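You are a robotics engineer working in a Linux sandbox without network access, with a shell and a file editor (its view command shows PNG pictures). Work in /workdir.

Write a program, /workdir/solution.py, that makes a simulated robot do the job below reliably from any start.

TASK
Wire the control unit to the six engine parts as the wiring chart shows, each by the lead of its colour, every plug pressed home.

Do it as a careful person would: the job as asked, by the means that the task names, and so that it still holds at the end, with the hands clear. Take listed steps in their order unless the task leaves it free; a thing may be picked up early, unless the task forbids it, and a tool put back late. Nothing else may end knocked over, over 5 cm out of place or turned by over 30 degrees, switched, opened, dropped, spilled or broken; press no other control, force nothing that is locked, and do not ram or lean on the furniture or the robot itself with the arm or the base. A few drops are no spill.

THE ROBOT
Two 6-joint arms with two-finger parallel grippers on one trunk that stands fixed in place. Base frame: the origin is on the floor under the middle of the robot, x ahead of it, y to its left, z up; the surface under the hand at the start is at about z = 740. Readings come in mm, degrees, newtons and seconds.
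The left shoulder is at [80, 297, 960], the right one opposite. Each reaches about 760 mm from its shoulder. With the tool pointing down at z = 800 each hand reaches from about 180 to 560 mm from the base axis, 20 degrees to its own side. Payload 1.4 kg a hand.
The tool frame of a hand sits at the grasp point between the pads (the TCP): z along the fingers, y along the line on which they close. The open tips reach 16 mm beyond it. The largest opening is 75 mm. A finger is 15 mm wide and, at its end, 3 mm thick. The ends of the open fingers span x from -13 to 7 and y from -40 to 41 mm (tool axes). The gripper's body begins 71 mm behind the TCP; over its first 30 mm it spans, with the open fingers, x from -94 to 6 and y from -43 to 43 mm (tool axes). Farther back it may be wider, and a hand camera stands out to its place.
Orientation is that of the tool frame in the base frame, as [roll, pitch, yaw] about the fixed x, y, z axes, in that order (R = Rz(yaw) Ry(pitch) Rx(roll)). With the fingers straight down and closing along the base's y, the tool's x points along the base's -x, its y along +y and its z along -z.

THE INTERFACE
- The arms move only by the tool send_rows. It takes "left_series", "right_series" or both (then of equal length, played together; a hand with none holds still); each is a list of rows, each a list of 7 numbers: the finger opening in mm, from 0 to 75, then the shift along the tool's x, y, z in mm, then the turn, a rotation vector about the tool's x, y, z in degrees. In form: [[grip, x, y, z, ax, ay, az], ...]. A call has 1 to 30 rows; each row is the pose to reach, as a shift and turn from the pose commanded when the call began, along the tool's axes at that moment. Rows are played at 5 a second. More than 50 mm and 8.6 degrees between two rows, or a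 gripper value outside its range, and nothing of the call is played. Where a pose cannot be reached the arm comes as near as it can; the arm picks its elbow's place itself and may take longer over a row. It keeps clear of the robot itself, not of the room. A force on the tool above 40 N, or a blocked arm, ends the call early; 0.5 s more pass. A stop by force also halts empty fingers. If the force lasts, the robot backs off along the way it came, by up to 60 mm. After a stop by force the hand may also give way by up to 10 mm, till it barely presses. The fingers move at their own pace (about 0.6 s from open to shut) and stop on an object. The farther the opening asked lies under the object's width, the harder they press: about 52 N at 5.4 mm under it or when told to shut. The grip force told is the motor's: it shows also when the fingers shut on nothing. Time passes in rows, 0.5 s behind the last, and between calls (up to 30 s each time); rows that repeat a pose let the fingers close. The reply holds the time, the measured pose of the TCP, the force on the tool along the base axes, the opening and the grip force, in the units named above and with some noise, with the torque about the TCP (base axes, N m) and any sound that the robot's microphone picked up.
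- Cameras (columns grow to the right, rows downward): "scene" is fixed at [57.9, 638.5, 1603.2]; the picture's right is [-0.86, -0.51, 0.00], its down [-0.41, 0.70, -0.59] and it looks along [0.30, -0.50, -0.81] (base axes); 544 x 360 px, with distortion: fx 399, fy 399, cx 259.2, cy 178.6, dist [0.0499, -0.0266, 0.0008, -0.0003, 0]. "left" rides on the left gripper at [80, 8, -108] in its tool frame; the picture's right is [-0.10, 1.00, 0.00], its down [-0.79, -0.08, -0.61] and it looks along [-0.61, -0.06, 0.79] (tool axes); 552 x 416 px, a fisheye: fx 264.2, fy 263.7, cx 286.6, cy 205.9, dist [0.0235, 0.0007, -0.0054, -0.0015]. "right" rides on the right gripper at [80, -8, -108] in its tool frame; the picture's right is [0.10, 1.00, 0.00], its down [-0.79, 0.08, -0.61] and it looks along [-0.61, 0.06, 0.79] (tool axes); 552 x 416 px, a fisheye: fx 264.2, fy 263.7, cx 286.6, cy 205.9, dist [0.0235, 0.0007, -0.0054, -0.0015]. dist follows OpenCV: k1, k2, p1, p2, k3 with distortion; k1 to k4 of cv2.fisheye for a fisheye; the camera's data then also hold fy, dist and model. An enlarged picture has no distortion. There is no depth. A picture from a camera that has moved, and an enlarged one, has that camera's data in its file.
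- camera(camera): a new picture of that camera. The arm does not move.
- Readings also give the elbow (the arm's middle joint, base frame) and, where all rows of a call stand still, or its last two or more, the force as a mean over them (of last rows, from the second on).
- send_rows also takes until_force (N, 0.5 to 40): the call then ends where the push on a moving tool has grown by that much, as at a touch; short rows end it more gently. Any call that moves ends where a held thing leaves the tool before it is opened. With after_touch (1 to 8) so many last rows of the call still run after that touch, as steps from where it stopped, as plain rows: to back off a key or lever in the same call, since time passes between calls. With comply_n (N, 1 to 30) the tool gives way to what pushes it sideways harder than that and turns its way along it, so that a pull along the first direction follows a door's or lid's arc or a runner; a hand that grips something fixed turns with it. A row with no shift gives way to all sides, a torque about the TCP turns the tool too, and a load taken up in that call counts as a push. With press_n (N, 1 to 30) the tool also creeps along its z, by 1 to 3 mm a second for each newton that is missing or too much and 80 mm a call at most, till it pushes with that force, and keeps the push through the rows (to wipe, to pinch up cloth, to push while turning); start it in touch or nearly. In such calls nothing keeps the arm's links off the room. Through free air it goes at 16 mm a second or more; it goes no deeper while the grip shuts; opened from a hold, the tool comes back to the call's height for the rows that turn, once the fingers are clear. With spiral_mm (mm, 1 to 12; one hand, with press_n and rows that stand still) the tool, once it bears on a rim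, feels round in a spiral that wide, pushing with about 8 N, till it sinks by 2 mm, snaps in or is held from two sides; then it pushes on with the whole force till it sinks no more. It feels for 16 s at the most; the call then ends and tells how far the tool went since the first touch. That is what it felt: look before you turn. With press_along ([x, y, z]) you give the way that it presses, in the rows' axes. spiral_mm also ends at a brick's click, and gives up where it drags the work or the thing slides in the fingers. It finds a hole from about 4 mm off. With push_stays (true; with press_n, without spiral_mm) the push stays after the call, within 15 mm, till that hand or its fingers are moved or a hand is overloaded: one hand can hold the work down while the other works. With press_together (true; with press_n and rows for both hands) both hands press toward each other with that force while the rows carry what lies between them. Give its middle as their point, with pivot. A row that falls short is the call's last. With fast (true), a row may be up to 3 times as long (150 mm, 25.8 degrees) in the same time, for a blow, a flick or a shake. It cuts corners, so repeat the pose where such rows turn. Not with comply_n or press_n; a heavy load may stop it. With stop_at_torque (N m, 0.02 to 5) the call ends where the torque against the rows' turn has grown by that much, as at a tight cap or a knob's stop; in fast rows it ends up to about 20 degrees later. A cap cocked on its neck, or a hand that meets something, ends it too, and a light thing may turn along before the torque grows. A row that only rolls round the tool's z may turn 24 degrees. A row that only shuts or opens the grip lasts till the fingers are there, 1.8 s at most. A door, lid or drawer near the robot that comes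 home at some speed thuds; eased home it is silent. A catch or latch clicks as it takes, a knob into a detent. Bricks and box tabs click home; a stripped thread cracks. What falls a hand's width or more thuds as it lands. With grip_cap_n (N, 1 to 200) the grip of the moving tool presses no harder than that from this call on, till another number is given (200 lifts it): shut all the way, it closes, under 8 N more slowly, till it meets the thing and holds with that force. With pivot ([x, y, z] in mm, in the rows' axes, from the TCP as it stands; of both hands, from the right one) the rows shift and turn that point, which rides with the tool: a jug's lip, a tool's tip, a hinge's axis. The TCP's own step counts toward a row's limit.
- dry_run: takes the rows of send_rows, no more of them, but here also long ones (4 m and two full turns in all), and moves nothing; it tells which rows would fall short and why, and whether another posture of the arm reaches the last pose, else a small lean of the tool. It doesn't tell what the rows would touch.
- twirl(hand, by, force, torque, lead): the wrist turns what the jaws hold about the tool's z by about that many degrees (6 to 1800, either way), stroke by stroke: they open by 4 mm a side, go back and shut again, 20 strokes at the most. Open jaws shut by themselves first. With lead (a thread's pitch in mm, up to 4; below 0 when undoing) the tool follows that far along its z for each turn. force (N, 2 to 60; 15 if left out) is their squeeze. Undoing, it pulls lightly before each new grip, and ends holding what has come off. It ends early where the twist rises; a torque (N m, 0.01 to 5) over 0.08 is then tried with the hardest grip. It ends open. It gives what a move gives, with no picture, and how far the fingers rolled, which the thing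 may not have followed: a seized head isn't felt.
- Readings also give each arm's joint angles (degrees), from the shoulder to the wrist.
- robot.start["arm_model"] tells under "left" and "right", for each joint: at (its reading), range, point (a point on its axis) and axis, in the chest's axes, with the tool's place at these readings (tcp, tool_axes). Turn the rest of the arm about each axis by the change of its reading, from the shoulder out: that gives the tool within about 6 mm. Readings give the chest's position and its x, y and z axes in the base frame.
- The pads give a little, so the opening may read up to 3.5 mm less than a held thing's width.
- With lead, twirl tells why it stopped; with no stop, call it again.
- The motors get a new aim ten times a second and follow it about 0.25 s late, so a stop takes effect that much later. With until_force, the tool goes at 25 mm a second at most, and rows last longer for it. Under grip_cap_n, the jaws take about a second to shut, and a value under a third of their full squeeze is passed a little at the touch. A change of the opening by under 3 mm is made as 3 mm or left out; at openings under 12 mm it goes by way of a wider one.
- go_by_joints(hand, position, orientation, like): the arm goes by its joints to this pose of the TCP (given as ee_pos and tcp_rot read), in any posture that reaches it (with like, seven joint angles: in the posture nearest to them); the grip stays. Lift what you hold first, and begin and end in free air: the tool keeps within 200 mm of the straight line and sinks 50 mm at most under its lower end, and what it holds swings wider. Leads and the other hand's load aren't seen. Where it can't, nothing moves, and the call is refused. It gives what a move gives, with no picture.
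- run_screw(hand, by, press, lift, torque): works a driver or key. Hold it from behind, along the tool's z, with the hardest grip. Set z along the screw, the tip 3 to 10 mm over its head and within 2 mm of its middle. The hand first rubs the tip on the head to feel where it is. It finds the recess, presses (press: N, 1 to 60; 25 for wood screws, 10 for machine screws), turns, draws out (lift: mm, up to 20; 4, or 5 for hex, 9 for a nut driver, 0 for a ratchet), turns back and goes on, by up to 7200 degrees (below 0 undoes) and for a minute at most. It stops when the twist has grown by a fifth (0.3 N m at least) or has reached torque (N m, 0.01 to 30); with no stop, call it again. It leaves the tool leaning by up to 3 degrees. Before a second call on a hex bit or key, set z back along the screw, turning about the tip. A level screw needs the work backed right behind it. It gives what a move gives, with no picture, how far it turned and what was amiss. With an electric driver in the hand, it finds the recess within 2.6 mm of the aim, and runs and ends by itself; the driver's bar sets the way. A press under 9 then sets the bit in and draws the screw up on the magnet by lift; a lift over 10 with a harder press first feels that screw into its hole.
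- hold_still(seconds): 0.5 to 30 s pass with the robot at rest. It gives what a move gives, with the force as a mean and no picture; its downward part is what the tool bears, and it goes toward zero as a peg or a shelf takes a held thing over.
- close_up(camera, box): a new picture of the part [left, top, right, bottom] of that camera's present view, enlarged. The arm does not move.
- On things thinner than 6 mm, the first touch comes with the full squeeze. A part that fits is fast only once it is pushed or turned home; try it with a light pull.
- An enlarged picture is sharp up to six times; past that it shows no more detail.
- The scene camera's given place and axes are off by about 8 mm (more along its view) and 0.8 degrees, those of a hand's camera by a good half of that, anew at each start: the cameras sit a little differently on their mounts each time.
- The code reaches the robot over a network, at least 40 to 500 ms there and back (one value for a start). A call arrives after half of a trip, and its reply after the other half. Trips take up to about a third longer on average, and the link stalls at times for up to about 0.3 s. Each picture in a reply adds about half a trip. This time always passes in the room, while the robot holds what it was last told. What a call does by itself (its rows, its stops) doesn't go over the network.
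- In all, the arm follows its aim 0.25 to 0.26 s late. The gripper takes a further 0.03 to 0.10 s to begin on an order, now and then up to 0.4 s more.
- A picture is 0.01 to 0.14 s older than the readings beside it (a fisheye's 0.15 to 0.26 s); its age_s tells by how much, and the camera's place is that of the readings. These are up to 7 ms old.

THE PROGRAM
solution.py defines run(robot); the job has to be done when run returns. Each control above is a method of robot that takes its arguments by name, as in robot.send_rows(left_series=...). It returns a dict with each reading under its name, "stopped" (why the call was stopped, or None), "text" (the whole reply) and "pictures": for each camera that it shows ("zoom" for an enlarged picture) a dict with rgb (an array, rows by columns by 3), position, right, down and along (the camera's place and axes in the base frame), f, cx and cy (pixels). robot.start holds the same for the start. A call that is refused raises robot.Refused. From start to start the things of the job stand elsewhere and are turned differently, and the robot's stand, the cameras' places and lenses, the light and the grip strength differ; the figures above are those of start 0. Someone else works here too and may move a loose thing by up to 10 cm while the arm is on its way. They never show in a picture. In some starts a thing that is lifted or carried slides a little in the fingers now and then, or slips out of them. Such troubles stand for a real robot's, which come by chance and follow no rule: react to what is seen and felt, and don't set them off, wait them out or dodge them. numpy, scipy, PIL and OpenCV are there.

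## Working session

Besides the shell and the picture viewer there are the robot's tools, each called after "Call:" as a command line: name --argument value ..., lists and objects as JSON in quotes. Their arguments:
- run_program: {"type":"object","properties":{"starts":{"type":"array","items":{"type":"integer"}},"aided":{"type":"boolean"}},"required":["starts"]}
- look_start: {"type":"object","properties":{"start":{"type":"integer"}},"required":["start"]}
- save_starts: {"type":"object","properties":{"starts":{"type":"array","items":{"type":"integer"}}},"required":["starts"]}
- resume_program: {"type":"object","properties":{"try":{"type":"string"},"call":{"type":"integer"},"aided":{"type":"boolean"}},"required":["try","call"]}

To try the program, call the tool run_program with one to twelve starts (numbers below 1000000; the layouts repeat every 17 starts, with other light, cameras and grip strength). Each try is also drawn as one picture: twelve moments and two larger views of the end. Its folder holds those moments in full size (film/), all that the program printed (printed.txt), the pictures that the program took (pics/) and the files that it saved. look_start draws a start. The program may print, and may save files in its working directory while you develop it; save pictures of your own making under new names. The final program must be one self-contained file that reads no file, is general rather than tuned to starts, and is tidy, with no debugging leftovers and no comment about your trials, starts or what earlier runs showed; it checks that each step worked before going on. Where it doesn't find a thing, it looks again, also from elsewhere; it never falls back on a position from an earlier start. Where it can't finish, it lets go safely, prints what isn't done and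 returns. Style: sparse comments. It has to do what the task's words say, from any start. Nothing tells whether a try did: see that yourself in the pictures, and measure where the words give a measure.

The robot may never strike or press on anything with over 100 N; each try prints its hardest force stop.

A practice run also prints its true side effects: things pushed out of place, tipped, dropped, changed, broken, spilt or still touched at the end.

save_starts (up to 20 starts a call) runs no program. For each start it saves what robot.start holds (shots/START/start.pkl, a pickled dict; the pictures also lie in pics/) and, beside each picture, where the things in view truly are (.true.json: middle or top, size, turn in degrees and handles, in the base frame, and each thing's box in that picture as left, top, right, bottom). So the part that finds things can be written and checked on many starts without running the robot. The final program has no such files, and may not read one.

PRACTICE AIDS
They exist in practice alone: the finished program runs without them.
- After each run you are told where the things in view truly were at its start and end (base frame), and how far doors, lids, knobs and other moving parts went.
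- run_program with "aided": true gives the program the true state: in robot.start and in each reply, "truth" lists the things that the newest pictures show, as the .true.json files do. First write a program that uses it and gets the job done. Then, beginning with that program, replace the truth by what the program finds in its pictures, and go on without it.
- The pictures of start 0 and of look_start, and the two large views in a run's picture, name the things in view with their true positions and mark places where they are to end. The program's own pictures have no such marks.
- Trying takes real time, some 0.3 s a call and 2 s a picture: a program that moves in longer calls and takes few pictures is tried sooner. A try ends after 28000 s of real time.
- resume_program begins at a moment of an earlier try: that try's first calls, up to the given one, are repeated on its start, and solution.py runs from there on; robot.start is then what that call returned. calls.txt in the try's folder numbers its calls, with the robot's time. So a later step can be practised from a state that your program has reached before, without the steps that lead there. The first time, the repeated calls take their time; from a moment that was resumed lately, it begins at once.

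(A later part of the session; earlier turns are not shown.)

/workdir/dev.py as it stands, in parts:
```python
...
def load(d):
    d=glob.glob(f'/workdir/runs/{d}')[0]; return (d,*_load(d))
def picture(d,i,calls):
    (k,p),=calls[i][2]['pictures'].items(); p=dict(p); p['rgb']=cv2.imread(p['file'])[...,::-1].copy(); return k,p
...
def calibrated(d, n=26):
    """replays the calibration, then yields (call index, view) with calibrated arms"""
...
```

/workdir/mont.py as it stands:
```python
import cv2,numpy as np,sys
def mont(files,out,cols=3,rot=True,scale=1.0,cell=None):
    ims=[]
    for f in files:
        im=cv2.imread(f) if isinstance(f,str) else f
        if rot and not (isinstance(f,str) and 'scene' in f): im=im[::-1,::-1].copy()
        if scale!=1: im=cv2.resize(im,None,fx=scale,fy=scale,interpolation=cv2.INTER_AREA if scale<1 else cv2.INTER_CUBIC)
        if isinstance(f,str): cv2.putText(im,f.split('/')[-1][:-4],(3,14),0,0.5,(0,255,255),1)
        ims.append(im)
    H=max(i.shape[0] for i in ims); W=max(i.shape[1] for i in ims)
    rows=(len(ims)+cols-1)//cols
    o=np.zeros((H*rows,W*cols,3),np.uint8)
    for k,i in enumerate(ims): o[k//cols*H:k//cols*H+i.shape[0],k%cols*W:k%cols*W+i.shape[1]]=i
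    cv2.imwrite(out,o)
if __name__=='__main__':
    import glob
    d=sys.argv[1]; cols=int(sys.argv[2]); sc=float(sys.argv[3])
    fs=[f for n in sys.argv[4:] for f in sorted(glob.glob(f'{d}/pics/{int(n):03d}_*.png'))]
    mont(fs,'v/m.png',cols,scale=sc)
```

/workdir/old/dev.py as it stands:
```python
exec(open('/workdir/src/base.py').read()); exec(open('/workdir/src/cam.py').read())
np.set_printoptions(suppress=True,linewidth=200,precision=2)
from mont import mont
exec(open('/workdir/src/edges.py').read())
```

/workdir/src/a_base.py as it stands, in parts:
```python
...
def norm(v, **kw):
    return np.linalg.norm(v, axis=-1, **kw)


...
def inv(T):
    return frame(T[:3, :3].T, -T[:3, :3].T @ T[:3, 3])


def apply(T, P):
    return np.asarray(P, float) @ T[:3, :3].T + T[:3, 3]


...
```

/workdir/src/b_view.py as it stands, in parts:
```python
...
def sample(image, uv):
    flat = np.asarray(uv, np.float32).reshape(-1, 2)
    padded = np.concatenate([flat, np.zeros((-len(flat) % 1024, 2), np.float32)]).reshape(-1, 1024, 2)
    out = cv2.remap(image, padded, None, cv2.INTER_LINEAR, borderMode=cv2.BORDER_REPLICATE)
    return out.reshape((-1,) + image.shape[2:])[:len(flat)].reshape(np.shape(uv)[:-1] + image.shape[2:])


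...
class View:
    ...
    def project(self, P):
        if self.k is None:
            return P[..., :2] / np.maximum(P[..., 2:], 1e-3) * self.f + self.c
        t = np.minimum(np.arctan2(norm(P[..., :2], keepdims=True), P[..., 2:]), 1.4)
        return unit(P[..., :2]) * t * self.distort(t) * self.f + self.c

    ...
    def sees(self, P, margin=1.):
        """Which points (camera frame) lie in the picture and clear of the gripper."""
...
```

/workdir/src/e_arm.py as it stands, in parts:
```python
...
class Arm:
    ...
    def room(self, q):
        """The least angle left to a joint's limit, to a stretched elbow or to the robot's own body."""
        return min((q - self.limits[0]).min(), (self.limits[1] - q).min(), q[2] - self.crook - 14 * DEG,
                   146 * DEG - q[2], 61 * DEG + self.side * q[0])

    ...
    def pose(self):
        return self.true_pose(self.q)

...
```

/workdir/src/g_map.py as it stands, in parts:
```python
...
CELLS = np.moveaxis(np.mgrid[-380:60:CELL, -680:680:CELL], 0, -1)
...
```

Call:
run_program --starts '[0,1,2,11]'

```text
start 0: the program ran to its end; ended at 199 s after 90 calls; force stops 0; side effects: none; picture: runs/021_start0/film.png
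truly, at the start (base frame, mm): blue lead middle [372.0, -159.0, 743.0]; blue plug middle [356.0, -31.0, 747.0], turned -3.0 degrees; blue plug middle [402.0, -33.0, 747.0], turned -3.0 degrees; red lead middle [444.0, 46.0, 743.0]; red plug middle [372.0, 155.0, 747.0], turned 23.0 degrees; red plug middle [414.0, 173.0, 747.0], turned 23.0 degrees; yellow lead middle [289.0, -153.0, 743.0]; yellow plug middle [265.0, -25.0, 747.0], turned 0.0 degrees; yellow plug middle [311.0, -25.0, 747.0], turned 0.0 degrees; green lead middle [248.0, 459.0, 743.0]; green plug middle [246.0, 329.0, 747.0], turned -171.0 degrees; green plug middle [291.0, 336.0, 747.0], turned -171.0 degrees; orange lead middle [279.0, 235.0, 743.0]; orange plug middle [258.0, 128.0, 747.0], turned 170.0 degrees; orange plug middle [304.0, 120.0, 747.0], turned 170.0 degrees; white lead middle [377.0, 429.0, 743.0]
truly, at the end (base frame, mm): blue lead middle [372.0, -159.0, 743.0]; blue plug middle [356.0, -31.0, 747.0], turned -3.0 degrees; blue plug middle [402.0, -33.0, 747.0], turned -3.0 degrees; red lead middle [444.0, 46.0, 743.0]; red plug middle [372.0, 155.0, 747.0], turned 23.0 degrees; red plug middle [414.0, 173.0, 747.0], turned 23.0 degrees; yellow lead middle [289.0, -153.0, 743.0]; yellow plug middle [265.0, -25.0, 747.0], turned 0.0 degrees; yellow plug middle [311.0, -25.0, 747.0], turned 0.0 degrees; green lead middle [248.0, 459.0, 743.0]; green plug middle [245.0, 329.0, 747.0], turned -172.0 degrees; green plug middle [292.0, 336.0, 747.0], turned -171.0 degrees; orange lead middle [353.0, 636.0, 749.0]; orange plug middle [223.0, 550.0, 751.0], turned 113.0 degrees; orange plug middle [346.0, 543.0, 748.0], turned 138.0 degrees; white lead middle [319.0, 655.0,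 747.0]
n.py", line 1843, in run
    _run(_REC)
    ~~~~^^^^^^
  File "solution.py", line 1776, in run
    colour = other or [c for c in ORDER if c not in moved or c != 'red' and moved.count(c) < 2 and c not in moved[moved.index('red'):]][0]
                                                                                                                  ~~~~~~~~~~~^^^^^^^
ValueError: 'red' is not in list

start 1: the program ran to its end; ended at 196 s after 92 calls; force stops 0; side effects: none; picture: runs/021_start1/film.png
truly, at the start (base frame, mm): blue lead middle [426.0, -221.0, 743.0]; blue plug middle [454.0, -94.0, 747.0], turned -23.0 degrees; blue plug middle [497.0, -112.0, 747.0], turned -23.0 degrees; red lead middle [497.0, 116.0, 743.0]; red plug middle [442.0, 234.0, 747.0], turned 15.0 degrees; red plug middle [486.0, 246.0, 747.0], turned 15.0 degrees; yellow lead middle [295.0, -236.0, 743.0]; yellow plug middle [320.0, -108.0, 747.0], turned -22.0 degrees; yellow plug middle [363.0, -125.0, 747.0], turned -22.0 degrees; green lead middle [410.0, 472.0, 745.0]; green plug middle [323.0, 376.0, 747.0], turned 147.0 degrees; green plug middle [360.0, 352.0, 748.0], turned 146.0 degrees; orange lead middle [247.0, 114.0, 741.0]; orange plug middle [287.0, -10.0, 747.0], turned -152.0 degrees; orange plug middle [327.0, 11.0, 747.0], turned -152.0 degrees; white lead middle [379.0, 466.0, 744.0]
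truly, at the end (base frame, mm): blue lead middle [426.0, -221.0, 743.0]; blue plug middle [454.0, -94.0, 747.0], turned -23.0 degrees; blue plug middle [497.0, -112.0, 747.0], turned -23.0 degrees; red lead middle [497.0, 116.0, 743.0]; red plug middle [442.0, 234.0, 747.0], turned 15.0 degrees; red plug middle [486.0, 246.0, 747.0], turned 15.0 degrees; yellow lead middle [295.0, -236.0, 743.0]; yellow plug middle [320.0, -108.0, 747.0], turned -22.0 degrees; yellow plug middle [363.0, -125.0, 747.0], turned -21.0 degrees; green lead middle [384.0, 77.0, 746.0]; green plug middle [384.0, -72.0, 747.0], turned -7.0 degrees; green plug middle [312.0, -15.0, 747.0], turned -8.0 degrees; orange lead middle [249.0, 115.0, 741.0]; orange plug middle [286.0, -11.0, 747.0], turned -153.0 degrees; orange plug middle [336.0, 16.0, 747.0], turned -151.0 degrees; white lead middle [356.0, 563.0, 750.0]
n.py", line 1843, in run
    _run(_REC)
    ~~~~^^^^^^
  File "solution.py", line 1776, in run
    colour = other or [c for c in ORDER if c not in moved or c != 'red' and moved.count(c) < 2 and c not in moved[moved.index('red'):]][0]
                                                                                                                  ~~~~~~~~~~~^^^^^^^
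ValueError: 'red' is not in list

start 2: the program ran to its end; ended at 152 s after 65 calls; force stops 0; side effects: none; picture: runs/021_start2/film.png
truly, at the start (base frame, mm): blue lead middle [473.0, -142.0, 772.0]; blue plug middle [431.0, -33.0, 747.0], turned 13.0 degrees; blue plug middle [475.0, -21.0, 747.0], turned 14.0 degrees; red lead middle [400.0, 77.0, 743.0]; red plug middle [325.0, 183.0, 747.0], turned 25.0 degrees; red plug middle [367.0, 203.0, 747.0], turned 25.0 degrees; yellow lead middle [369.0, -155.0, 743.0]; yellow plug middle [326.0, -32.0, 747.0], turned 9.0 degrees; yellow plug middle [372.0, -25.0, 747.0], turned 9.0 degrees; green lead middle [294.0, 451.0, 743.0]; green plug middle [255.0, 327.0, 747.0], turned 173.0 degrees; green plug middle [301.0, 321.0, 747.0], turned 173.0 degrees; orange lead middle [219.0, 244.0, 743.0]; orange plug middle [230.0, 114.0, 747.0], turned -165.0 degrees; orange plug middle [274.0, 126.0, 747.0], turned -165.0 degrees; white lead middle [463.0, 422.0, 743.0]
truly, at the end (base frame, mm): blue lead middle [473.0, -142.0, 772.0]; blue plug middle [431.0, -33.0, 747.0], turned 13.0 degrees; blue plug middle [475.0, -21.0, 747.0], turned 14.0 degrees; red lead middle [400.0, 77.0, 743.0]; red plug middle [325.0, 183.0, 747.0], turned 25.0 degrees; red plug middle [367.0, 203.0, 747.0], turned 25.0 degrees; yellow lead middle [369.0, -155.0, 743.0]; yellow plug middle [326.0, -32.0, 747.0], turned 9.0 degrees; yellow plug middle [372.0, -25.0, 747.0], turned 9.0 degrees; green lead middle [294.0, 451.0, 743.0]; green plug middle [255.0, 327.0, 747.0], turned 173.0 degrees; green plug middle [301.0, 321.0, 747.0], turned 173.0 degrees; orange lead middle [219.0, 244.0,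 743.0]; orange plug middle [230.0, 114.0, 747.0], turned -165.0 degrees; orange plug middle [274.0, 126.0, 747.0], turned -165.0 degrees; white lead middle [304.0, 607.0, 749.0]
n.py", line 1843, in run
    _run(_REC)
    ~~~~^^^^^^
  File "solution.py", line 1776, in run
    colour = other or [c for c in ORDER if c not in moved or c != 'red' and moved.count(c) < 2 and c not in moved[moved.index('red'):]][0]
                                                                                                                  ~~~~~~~~~~~^^^^^^^
ValueError: 'red' is not in list

start 11: the program ran to its end; ended at 182 s after 91 calls; force stops 0; side effects: none; picture: runs/021_start11/film.png
truly, at the start (base frame, mm): blue lead middle [486.0, -127.0, 781.0]; blue plug middle [438.0, -32.0, 747.0], turned 29.0 degrees; blue plug middle [478.0, -10.0, 747.0], turned 29.0 degrees; red lead middle [387.0, -37.0, 743.0]; red plug middle [397.0, 93.0, 747.0], turned -14.0 degrees; red plug middle [442.0, 81.0, 747.0], turned -14.0 degrees; yellow lead middle [332.0, -221.0, 743.0]; yellow plug middle [259.0, -113.0, 747.0], turned 24.0 degrees; yellow plug middle [301.0, -94.0, 747.0], turned 24.0 degrees; green lead middle [313.0, 415.0, 743.0]; green plug middle [252.0, 300.0, 747.0], turned 162.0 degrees; green plug middle [296.0, 286.0, 747.0], turned 162.0 degrees; orange lead middle [270.0, 162.0, 743.0]; orange plug middle [263.0, 32.0, 747.0], turned -173.0 degrees; orange plug middle [308.0, 38.0, 747.0], turned -173.0 degrees; white lead middle [467.0, 362.0, 769.0]
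truly, at the end (base frame, mm): blue lead middle [486.0, -127.0, 781.0]; blue plug middle [438.0, -32.0, 747.0], turned 29.0 degrees; blue plug middle [478.0, -10.0, 747.0], turned 29.0 degrees; red lead middle [386.0, -39.0, 743.0]; red plug middle [397.0, 93.0, 747.0], turned -14.0 degrees; red plug middle [447.0, 75.0, 747.0], turned -18.0 degrees; yellow lead middle [332.0, -221.0, 743.0]; yellow plug middle [259.0, -113.0, 747.0], turned 24.0 degrees; yellow plug middle [301.0, -94.0, 747.0], turned 24.0 degrees; green lead middle [389.0, 70.0, 749.0]; green plug middle [325.0, -40.0, 747.0], turned 162.0 degrees; green plug middle [371.0, -57.0, 747.0], turned 162.0 degrees; orange lead middle [270.0, 162.0, 743.0]; orange plug middle [263.0, 32.0, 747.0], turned -173.0 degrees; orange plug middle [308.0, 38.0, 747.0], turned -173.0 degrees; white lead middle [294.0, 215.0, 745.0]
n.py", line 1843, in run
    _run(_REC)
    ~~~~^^^^^^
  File "solution.py", line 1776, in run
    colour = other or [c for c in ORDER if c not in moved or c != 'red' and moved.count(c) < 2 and c not in moved[moved.index('red'):]][0]
                                                                                                                  ~~~~~~~~~~~^^^^^^^
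ValueError: 'red' is not in list
```

```bash
cd /workdir && for s in 0 1 2 11; do echo == $s; grep -vE "sight|legs" runs/021_start$s/out.txt | grep '^\[' | cut -c1-150; done; cat > maps.py <<'E'
"""maps.py RUN... : every survey (5 wide pictures in a row of overviews) as a picture strip"""
from dev import *
ims=[]
for d in sys.argv[1:]:
    job,gen=calibrated(d); calls=job.robot.calls; n0=job.robot.i
    idx=[i for i,c in enumerate(calls) if c[0]=='camera' and i>=n0 and c[1]['camera']!='scene']
    rgb=None; last=-9
    def flush():
        if rgb is not None:
            o=np.clip(rgb,0,255).astype(np.uint8)[28:200,20:660,::-1][::-1,::-1].copy(); o=cv2.resize(o,None,fx=1.4,fy=1.4); cv2.putText(o,f'{d} {last}',(3,14),0,.5,(0,255,255),1); ims.append(o)
    for i,v in gen(idx):
        if v.arm.pose[2,3]<930 or v.width<60: continue
        if i-last>4: flush(); rgb=np.zeros((*CELLS.shape[:2],3),np.float32); rng=np.full(CELLS.shape[:2],700.)
        last=i
        P=apply(inv(v.pose)@job.room.bench,np.dstack([CELLS,np.full(CELLS.shape[:2],-44.7)])); ok=norm(P)<rng; ok[ok]=v.sees(P[ok],4.)
        rgb[ok]=sample(v.rgb,v.project(P))[ok]; rng[ok]=norm(P)[ok]
    flush()
mont(ims,'v/m.png',2,rot=False)
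E
python3 maps.py 021_start0 021_start1 021_start2 021_start11
```

```text
== 0
[26] BENCH [486.43 143.54 787.  ]
[37] blockers ((0.0 blue) (0.0 yellow) (0.0 green) (0.19 orange) (0.82 white))
[37] PLAN white False left [-139.13  383.19] ([-250.  565.] -40.0 0.0 0.0 2.99)
[40] recentre 0.76 [ 1 -1]
[44] down [-0.5   0.55 -1.39] [-2.  -1.7  5.5]
[45] pinch 3.1
[47] lifted 3.1 [4.  1.4 2.6]
[50] laid 3.1 [235.71 708.44 753.08]
[63] blockers ((0.0 blue) (0.0 yellow) (0.0 green) (0.19 orange))
[63] PLAN orange False left [-178.41  157.08] ([-55. 550.] -140.0 45.0 2.25 3.83)
[66] recentre 0.87 [0 0]
[70] down [-0.94 -0.13 -1.5 ] [-2.6 -1.   9.3]
[71] pinch 3.1
[73] lifted 2.8 [ 0.8  0.1 -0.7]
[77] laid 2.8 [429.51 692.81 753.58]
[90] blockers ((0.0 blue) (0.0 yellow) (0.0 green))
[90] cpu 16.88
== 1
[26] BENCH [538.38 140.19 787.  ]
[37] blockers ((0.0 blue) (0.0 yellow) (0.43 green) (0.0 orange) (0.52 white))
[37] PLAN white False left [-218.51  403.21] ([-235.  355.] 50.0 0.0 0.0 1.9)
[40] recentre 0.8 [1 2]
[44] down [-1.67  0.36 -4.22] [-3.5 -1.6  4.7]
[45] pinch 2.7
[47] lifted 2.7 [3.7 1.9 3.2]
[51] laid 2.7 [299.89 493.01 752.83]
[64] blockers ((0.0 blue) (0.0 yellow) (0.69 green) (0.0 orange))
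[64] PLAN green False left [-26.91 386.23] ([-145.   25.] -90.0 40.0 3.0 0.57)
[67] recentre 0.84 [ 3 -4]
[71] down [-0.01  0.01 -0.89] [-1.5  0.4  3.1]
[72] pinch 1.5
[75] lifted 1.7 [ 0.5  0.4 -1.4]
[79] laid 1.7 [391.13 165.13 753.01]
[92] blockers ((0.0 blue) (0.0 yellow) (0.0 orange))
[92] cpu 16.73
== 2
[26] BENCH [485.42 143.24 787.  ]
[37] blockers ((0.0 blue) (0.0 yellow) (0.15 green) (0.0 orange) (0.58 white))
[37] PLAN white False left [-22.33 377.82] ([-265.  430.] 30.0 0.0 1.0 2.64)
[40] recentre 0.76 [0 0]
[44] down [-0.61  0.02  0.25] [-1.1  0.9  4.4]
[45] pinch 1.9
[47] lifted 1.9 [1.8 1.5 2.3]
[52] laid 1.8 [219.2  574.24 753.13]
[65] blockers ((0.0 blue) (0.0 yellow) (0.15 green) (0.0 orange))
[65] cpu 14.25
== 11
[26] BENCH [483.79  97.51 787.  ]
[37] blockers ((0.0 blue) (0.0 yellow) (0.2 green) (0.0 orange) (0.58 white))
[37] PLAN white False left [-34.91 337.28] ([-250.  385.] 40.0 5.0 1.25 2.26)
[40] recentre 0.76 [-3  3]
[44] down [ 0.65  2.36 -2.81] [-5.2 -1.7  7. ]
[45] pinch 2.6
[47] lifted 2.6 [-0.6  0.3 -2. ]
[51] laid 2.6 [232.15 482.87 750.82]
[64] blockers ((0.0 blue) (0.0 yellow) (0.2 green) (0.0 orange))
[64] PLAN green False left [-156.84  415.62] ([-70.  55.] -110.0 0.0 0.0 2.32)
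[67] recentre 0.9 [1 1]
[71] down [-0.45  0.56 -4.35] [-2.3 -1.8  7.4]
[72] pinch 3.0
[74] lifted 3.0 [-0.7  0.9 -2.1]
[78] laid 3.0 [412.2  154.68 750.46]
[91] blockers ((0.0 blue) (0.0 yellow) (0.0 orange))
[91] cpu 17.1
```

View /workdir/v/m.png

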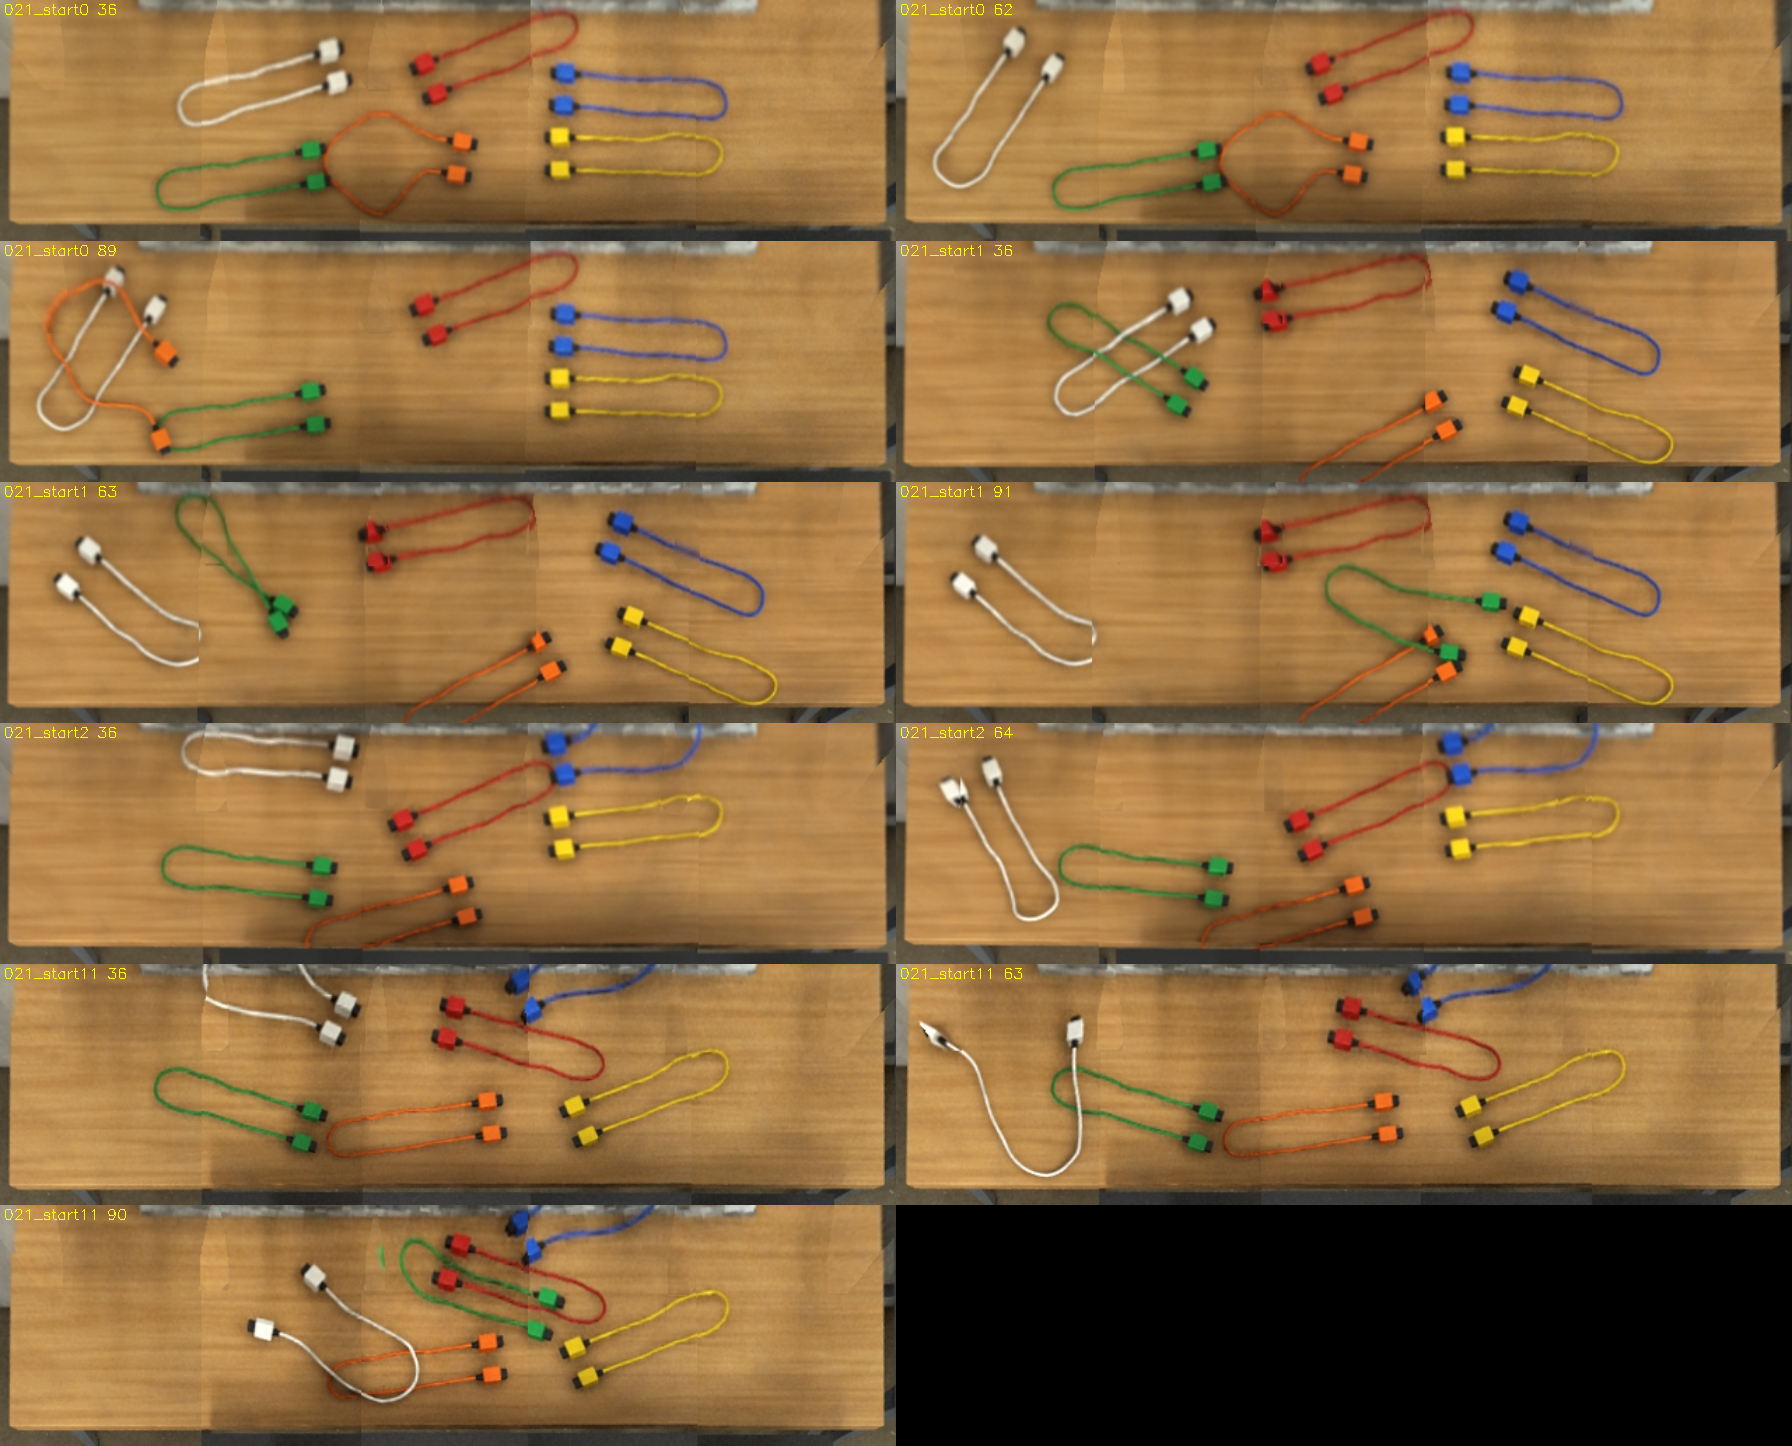

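```bash
cd /workdir && cat > t34.py <<'E'
from dev import *
ims=[]
for s in (0,1,2,11):
    d,start,calls=load(f'021_start{s}')
    for i,c in enumerate(calls):
        if c[0]=='camera' and c[1]['camera']=='scene': ims.append(picture(d,i,calls)[1]['rgb'][...,::-1])
for s in (0,1,2,11):
    d,start,calls=load(f'021_start{s}')
    i=[i for i,c in enumerate(calls) if c[0]=='close_up' and i>30][0]; ims.append(cv2.resize(picture(d,i,calls)[1]['rgb'][::-1,::-1,::-1],(360,360)))
mont(ims,'v/m.png',3,rot=False)
E
python3 t34.py
```

```text
(no output)
```

View /workdir/v/m.png

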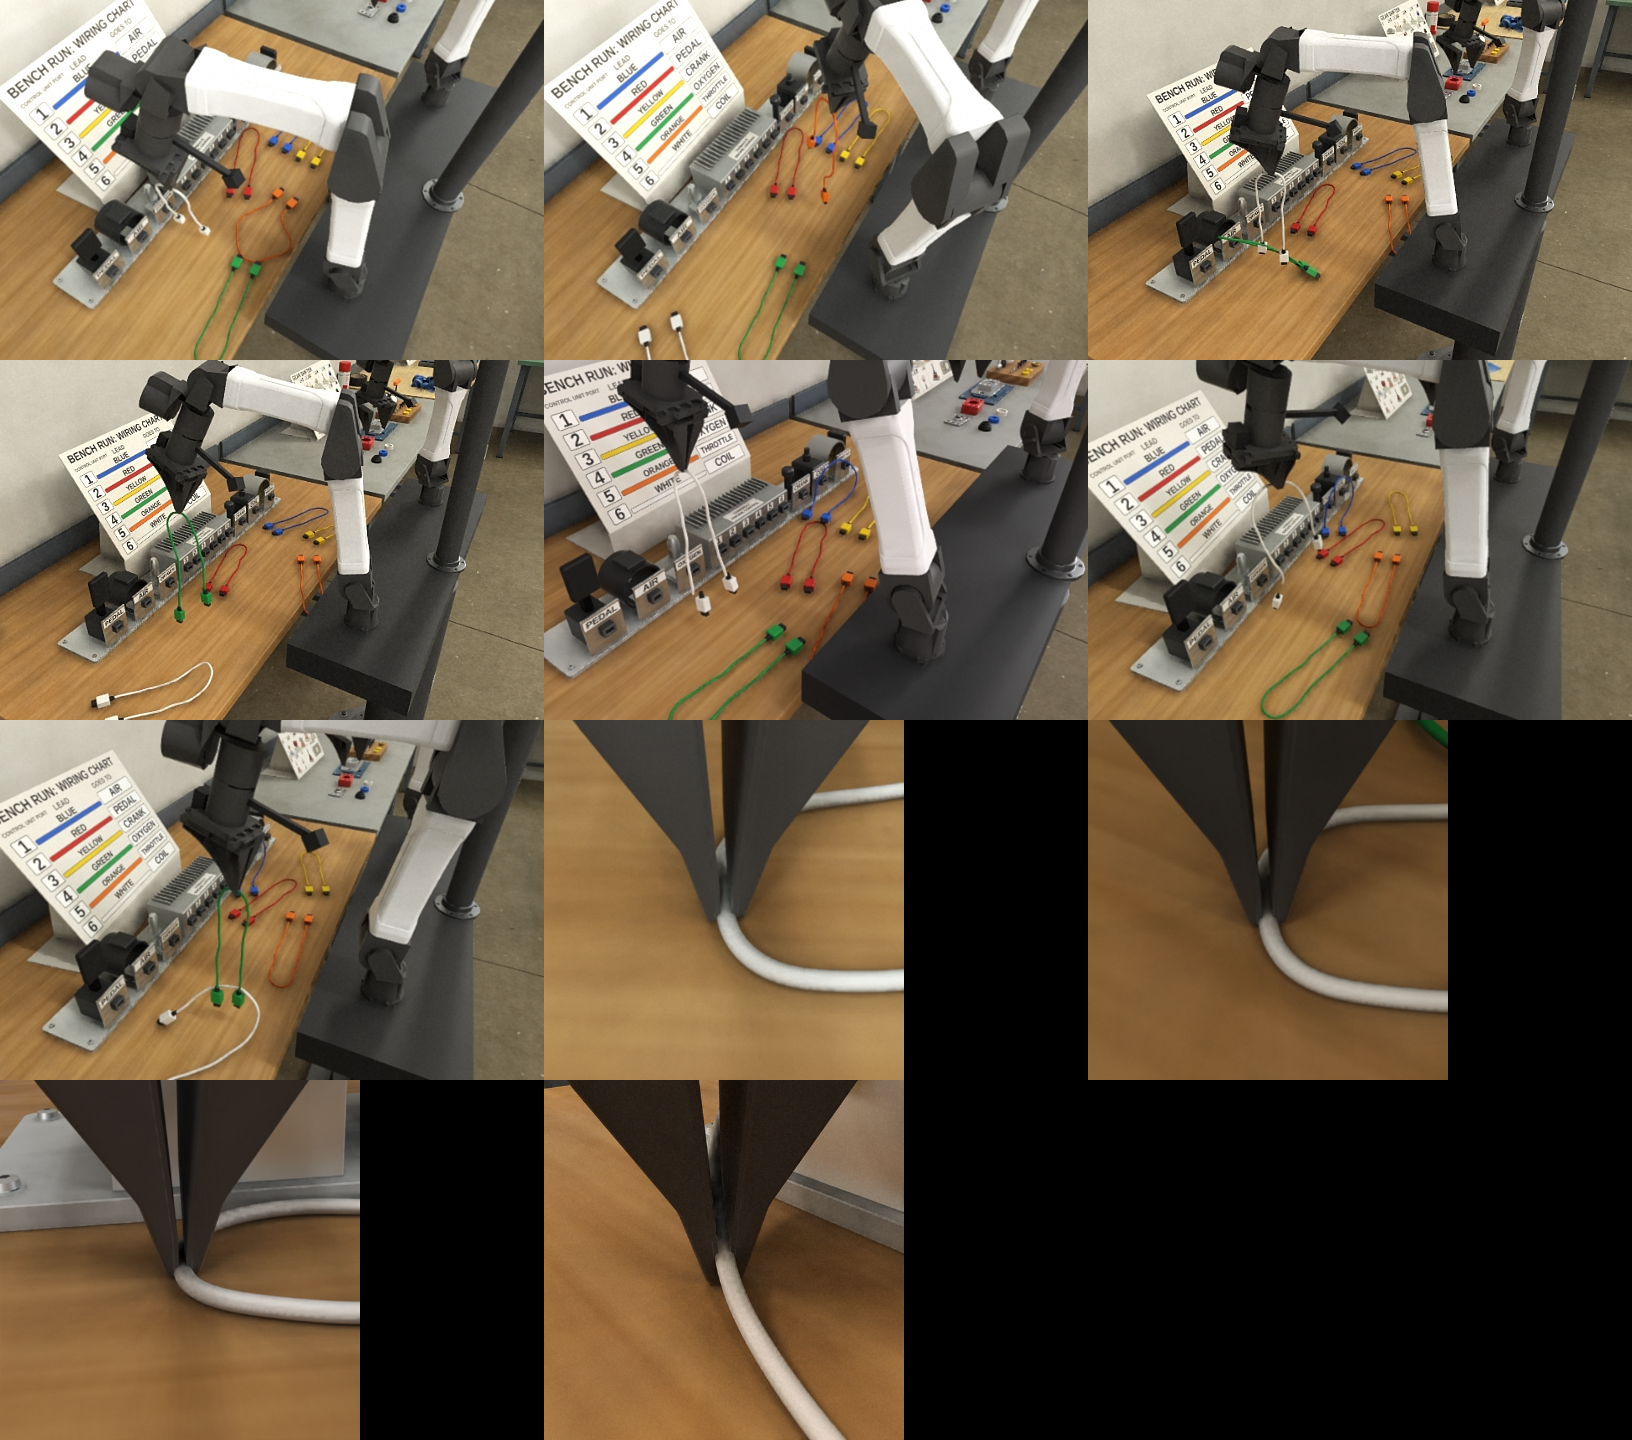

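```bash
cd /workdir && cat > t35.py <<'E'
from dev import *
ims=[]
for s,ns in ((2,(2,4,6)),(11,(2,4,6)),(11,(14,17,19))):
    d,start,calls=load(f'021_start{s}')
    idx=[i for i,c in enumerate(calls) if c[0]=='camera'][:10]
    sel=idx[:3] if ns[0]<10 else idx[5:8]
    if ns[0]<10: sel=[idx[0],idx[1],idx[4]]
    else: sel=[idx[5],idx[6],idx[9]]
    for i in sel: ims.append(picture(d,i,calls)[1]['rgb'][::-1,::-1,::-1])
mont(ims,'v/m.png',3,rot=False)
E
python3 t35.py; python3 - <<'E'
import json,glob
for s in range(17):
    out={}
    for c in('left','right','scene'):
        j=json.load(open(f'/workdir/shots/{s}/pics/000_{c}.true.json'))
        for t in (j if isinstance(j,list) else j['things']):
            if 'lead' in t['name'] and abs(t['centre'][2]-743)>1.5: out[t['name']]=t['centre'][2]
    print(s,out)
E
```

```text
0 {}
1 {'green lead': 745.0, 'orange lead': 741.0}
2 {'blue lead': 772.0}
3 {}
4 {}
5 {}
6 {'yellow lead': 746.0}
7 {'green lead': 746.0}
8 {}
9 {}
10 {'blue lead': 746.0, 'red lead': 764.0}
11 {'blue lead': 781.0, 'white lead': 769.0}
12 {}
13 {}
14 {}
15 {}
16 {}
```

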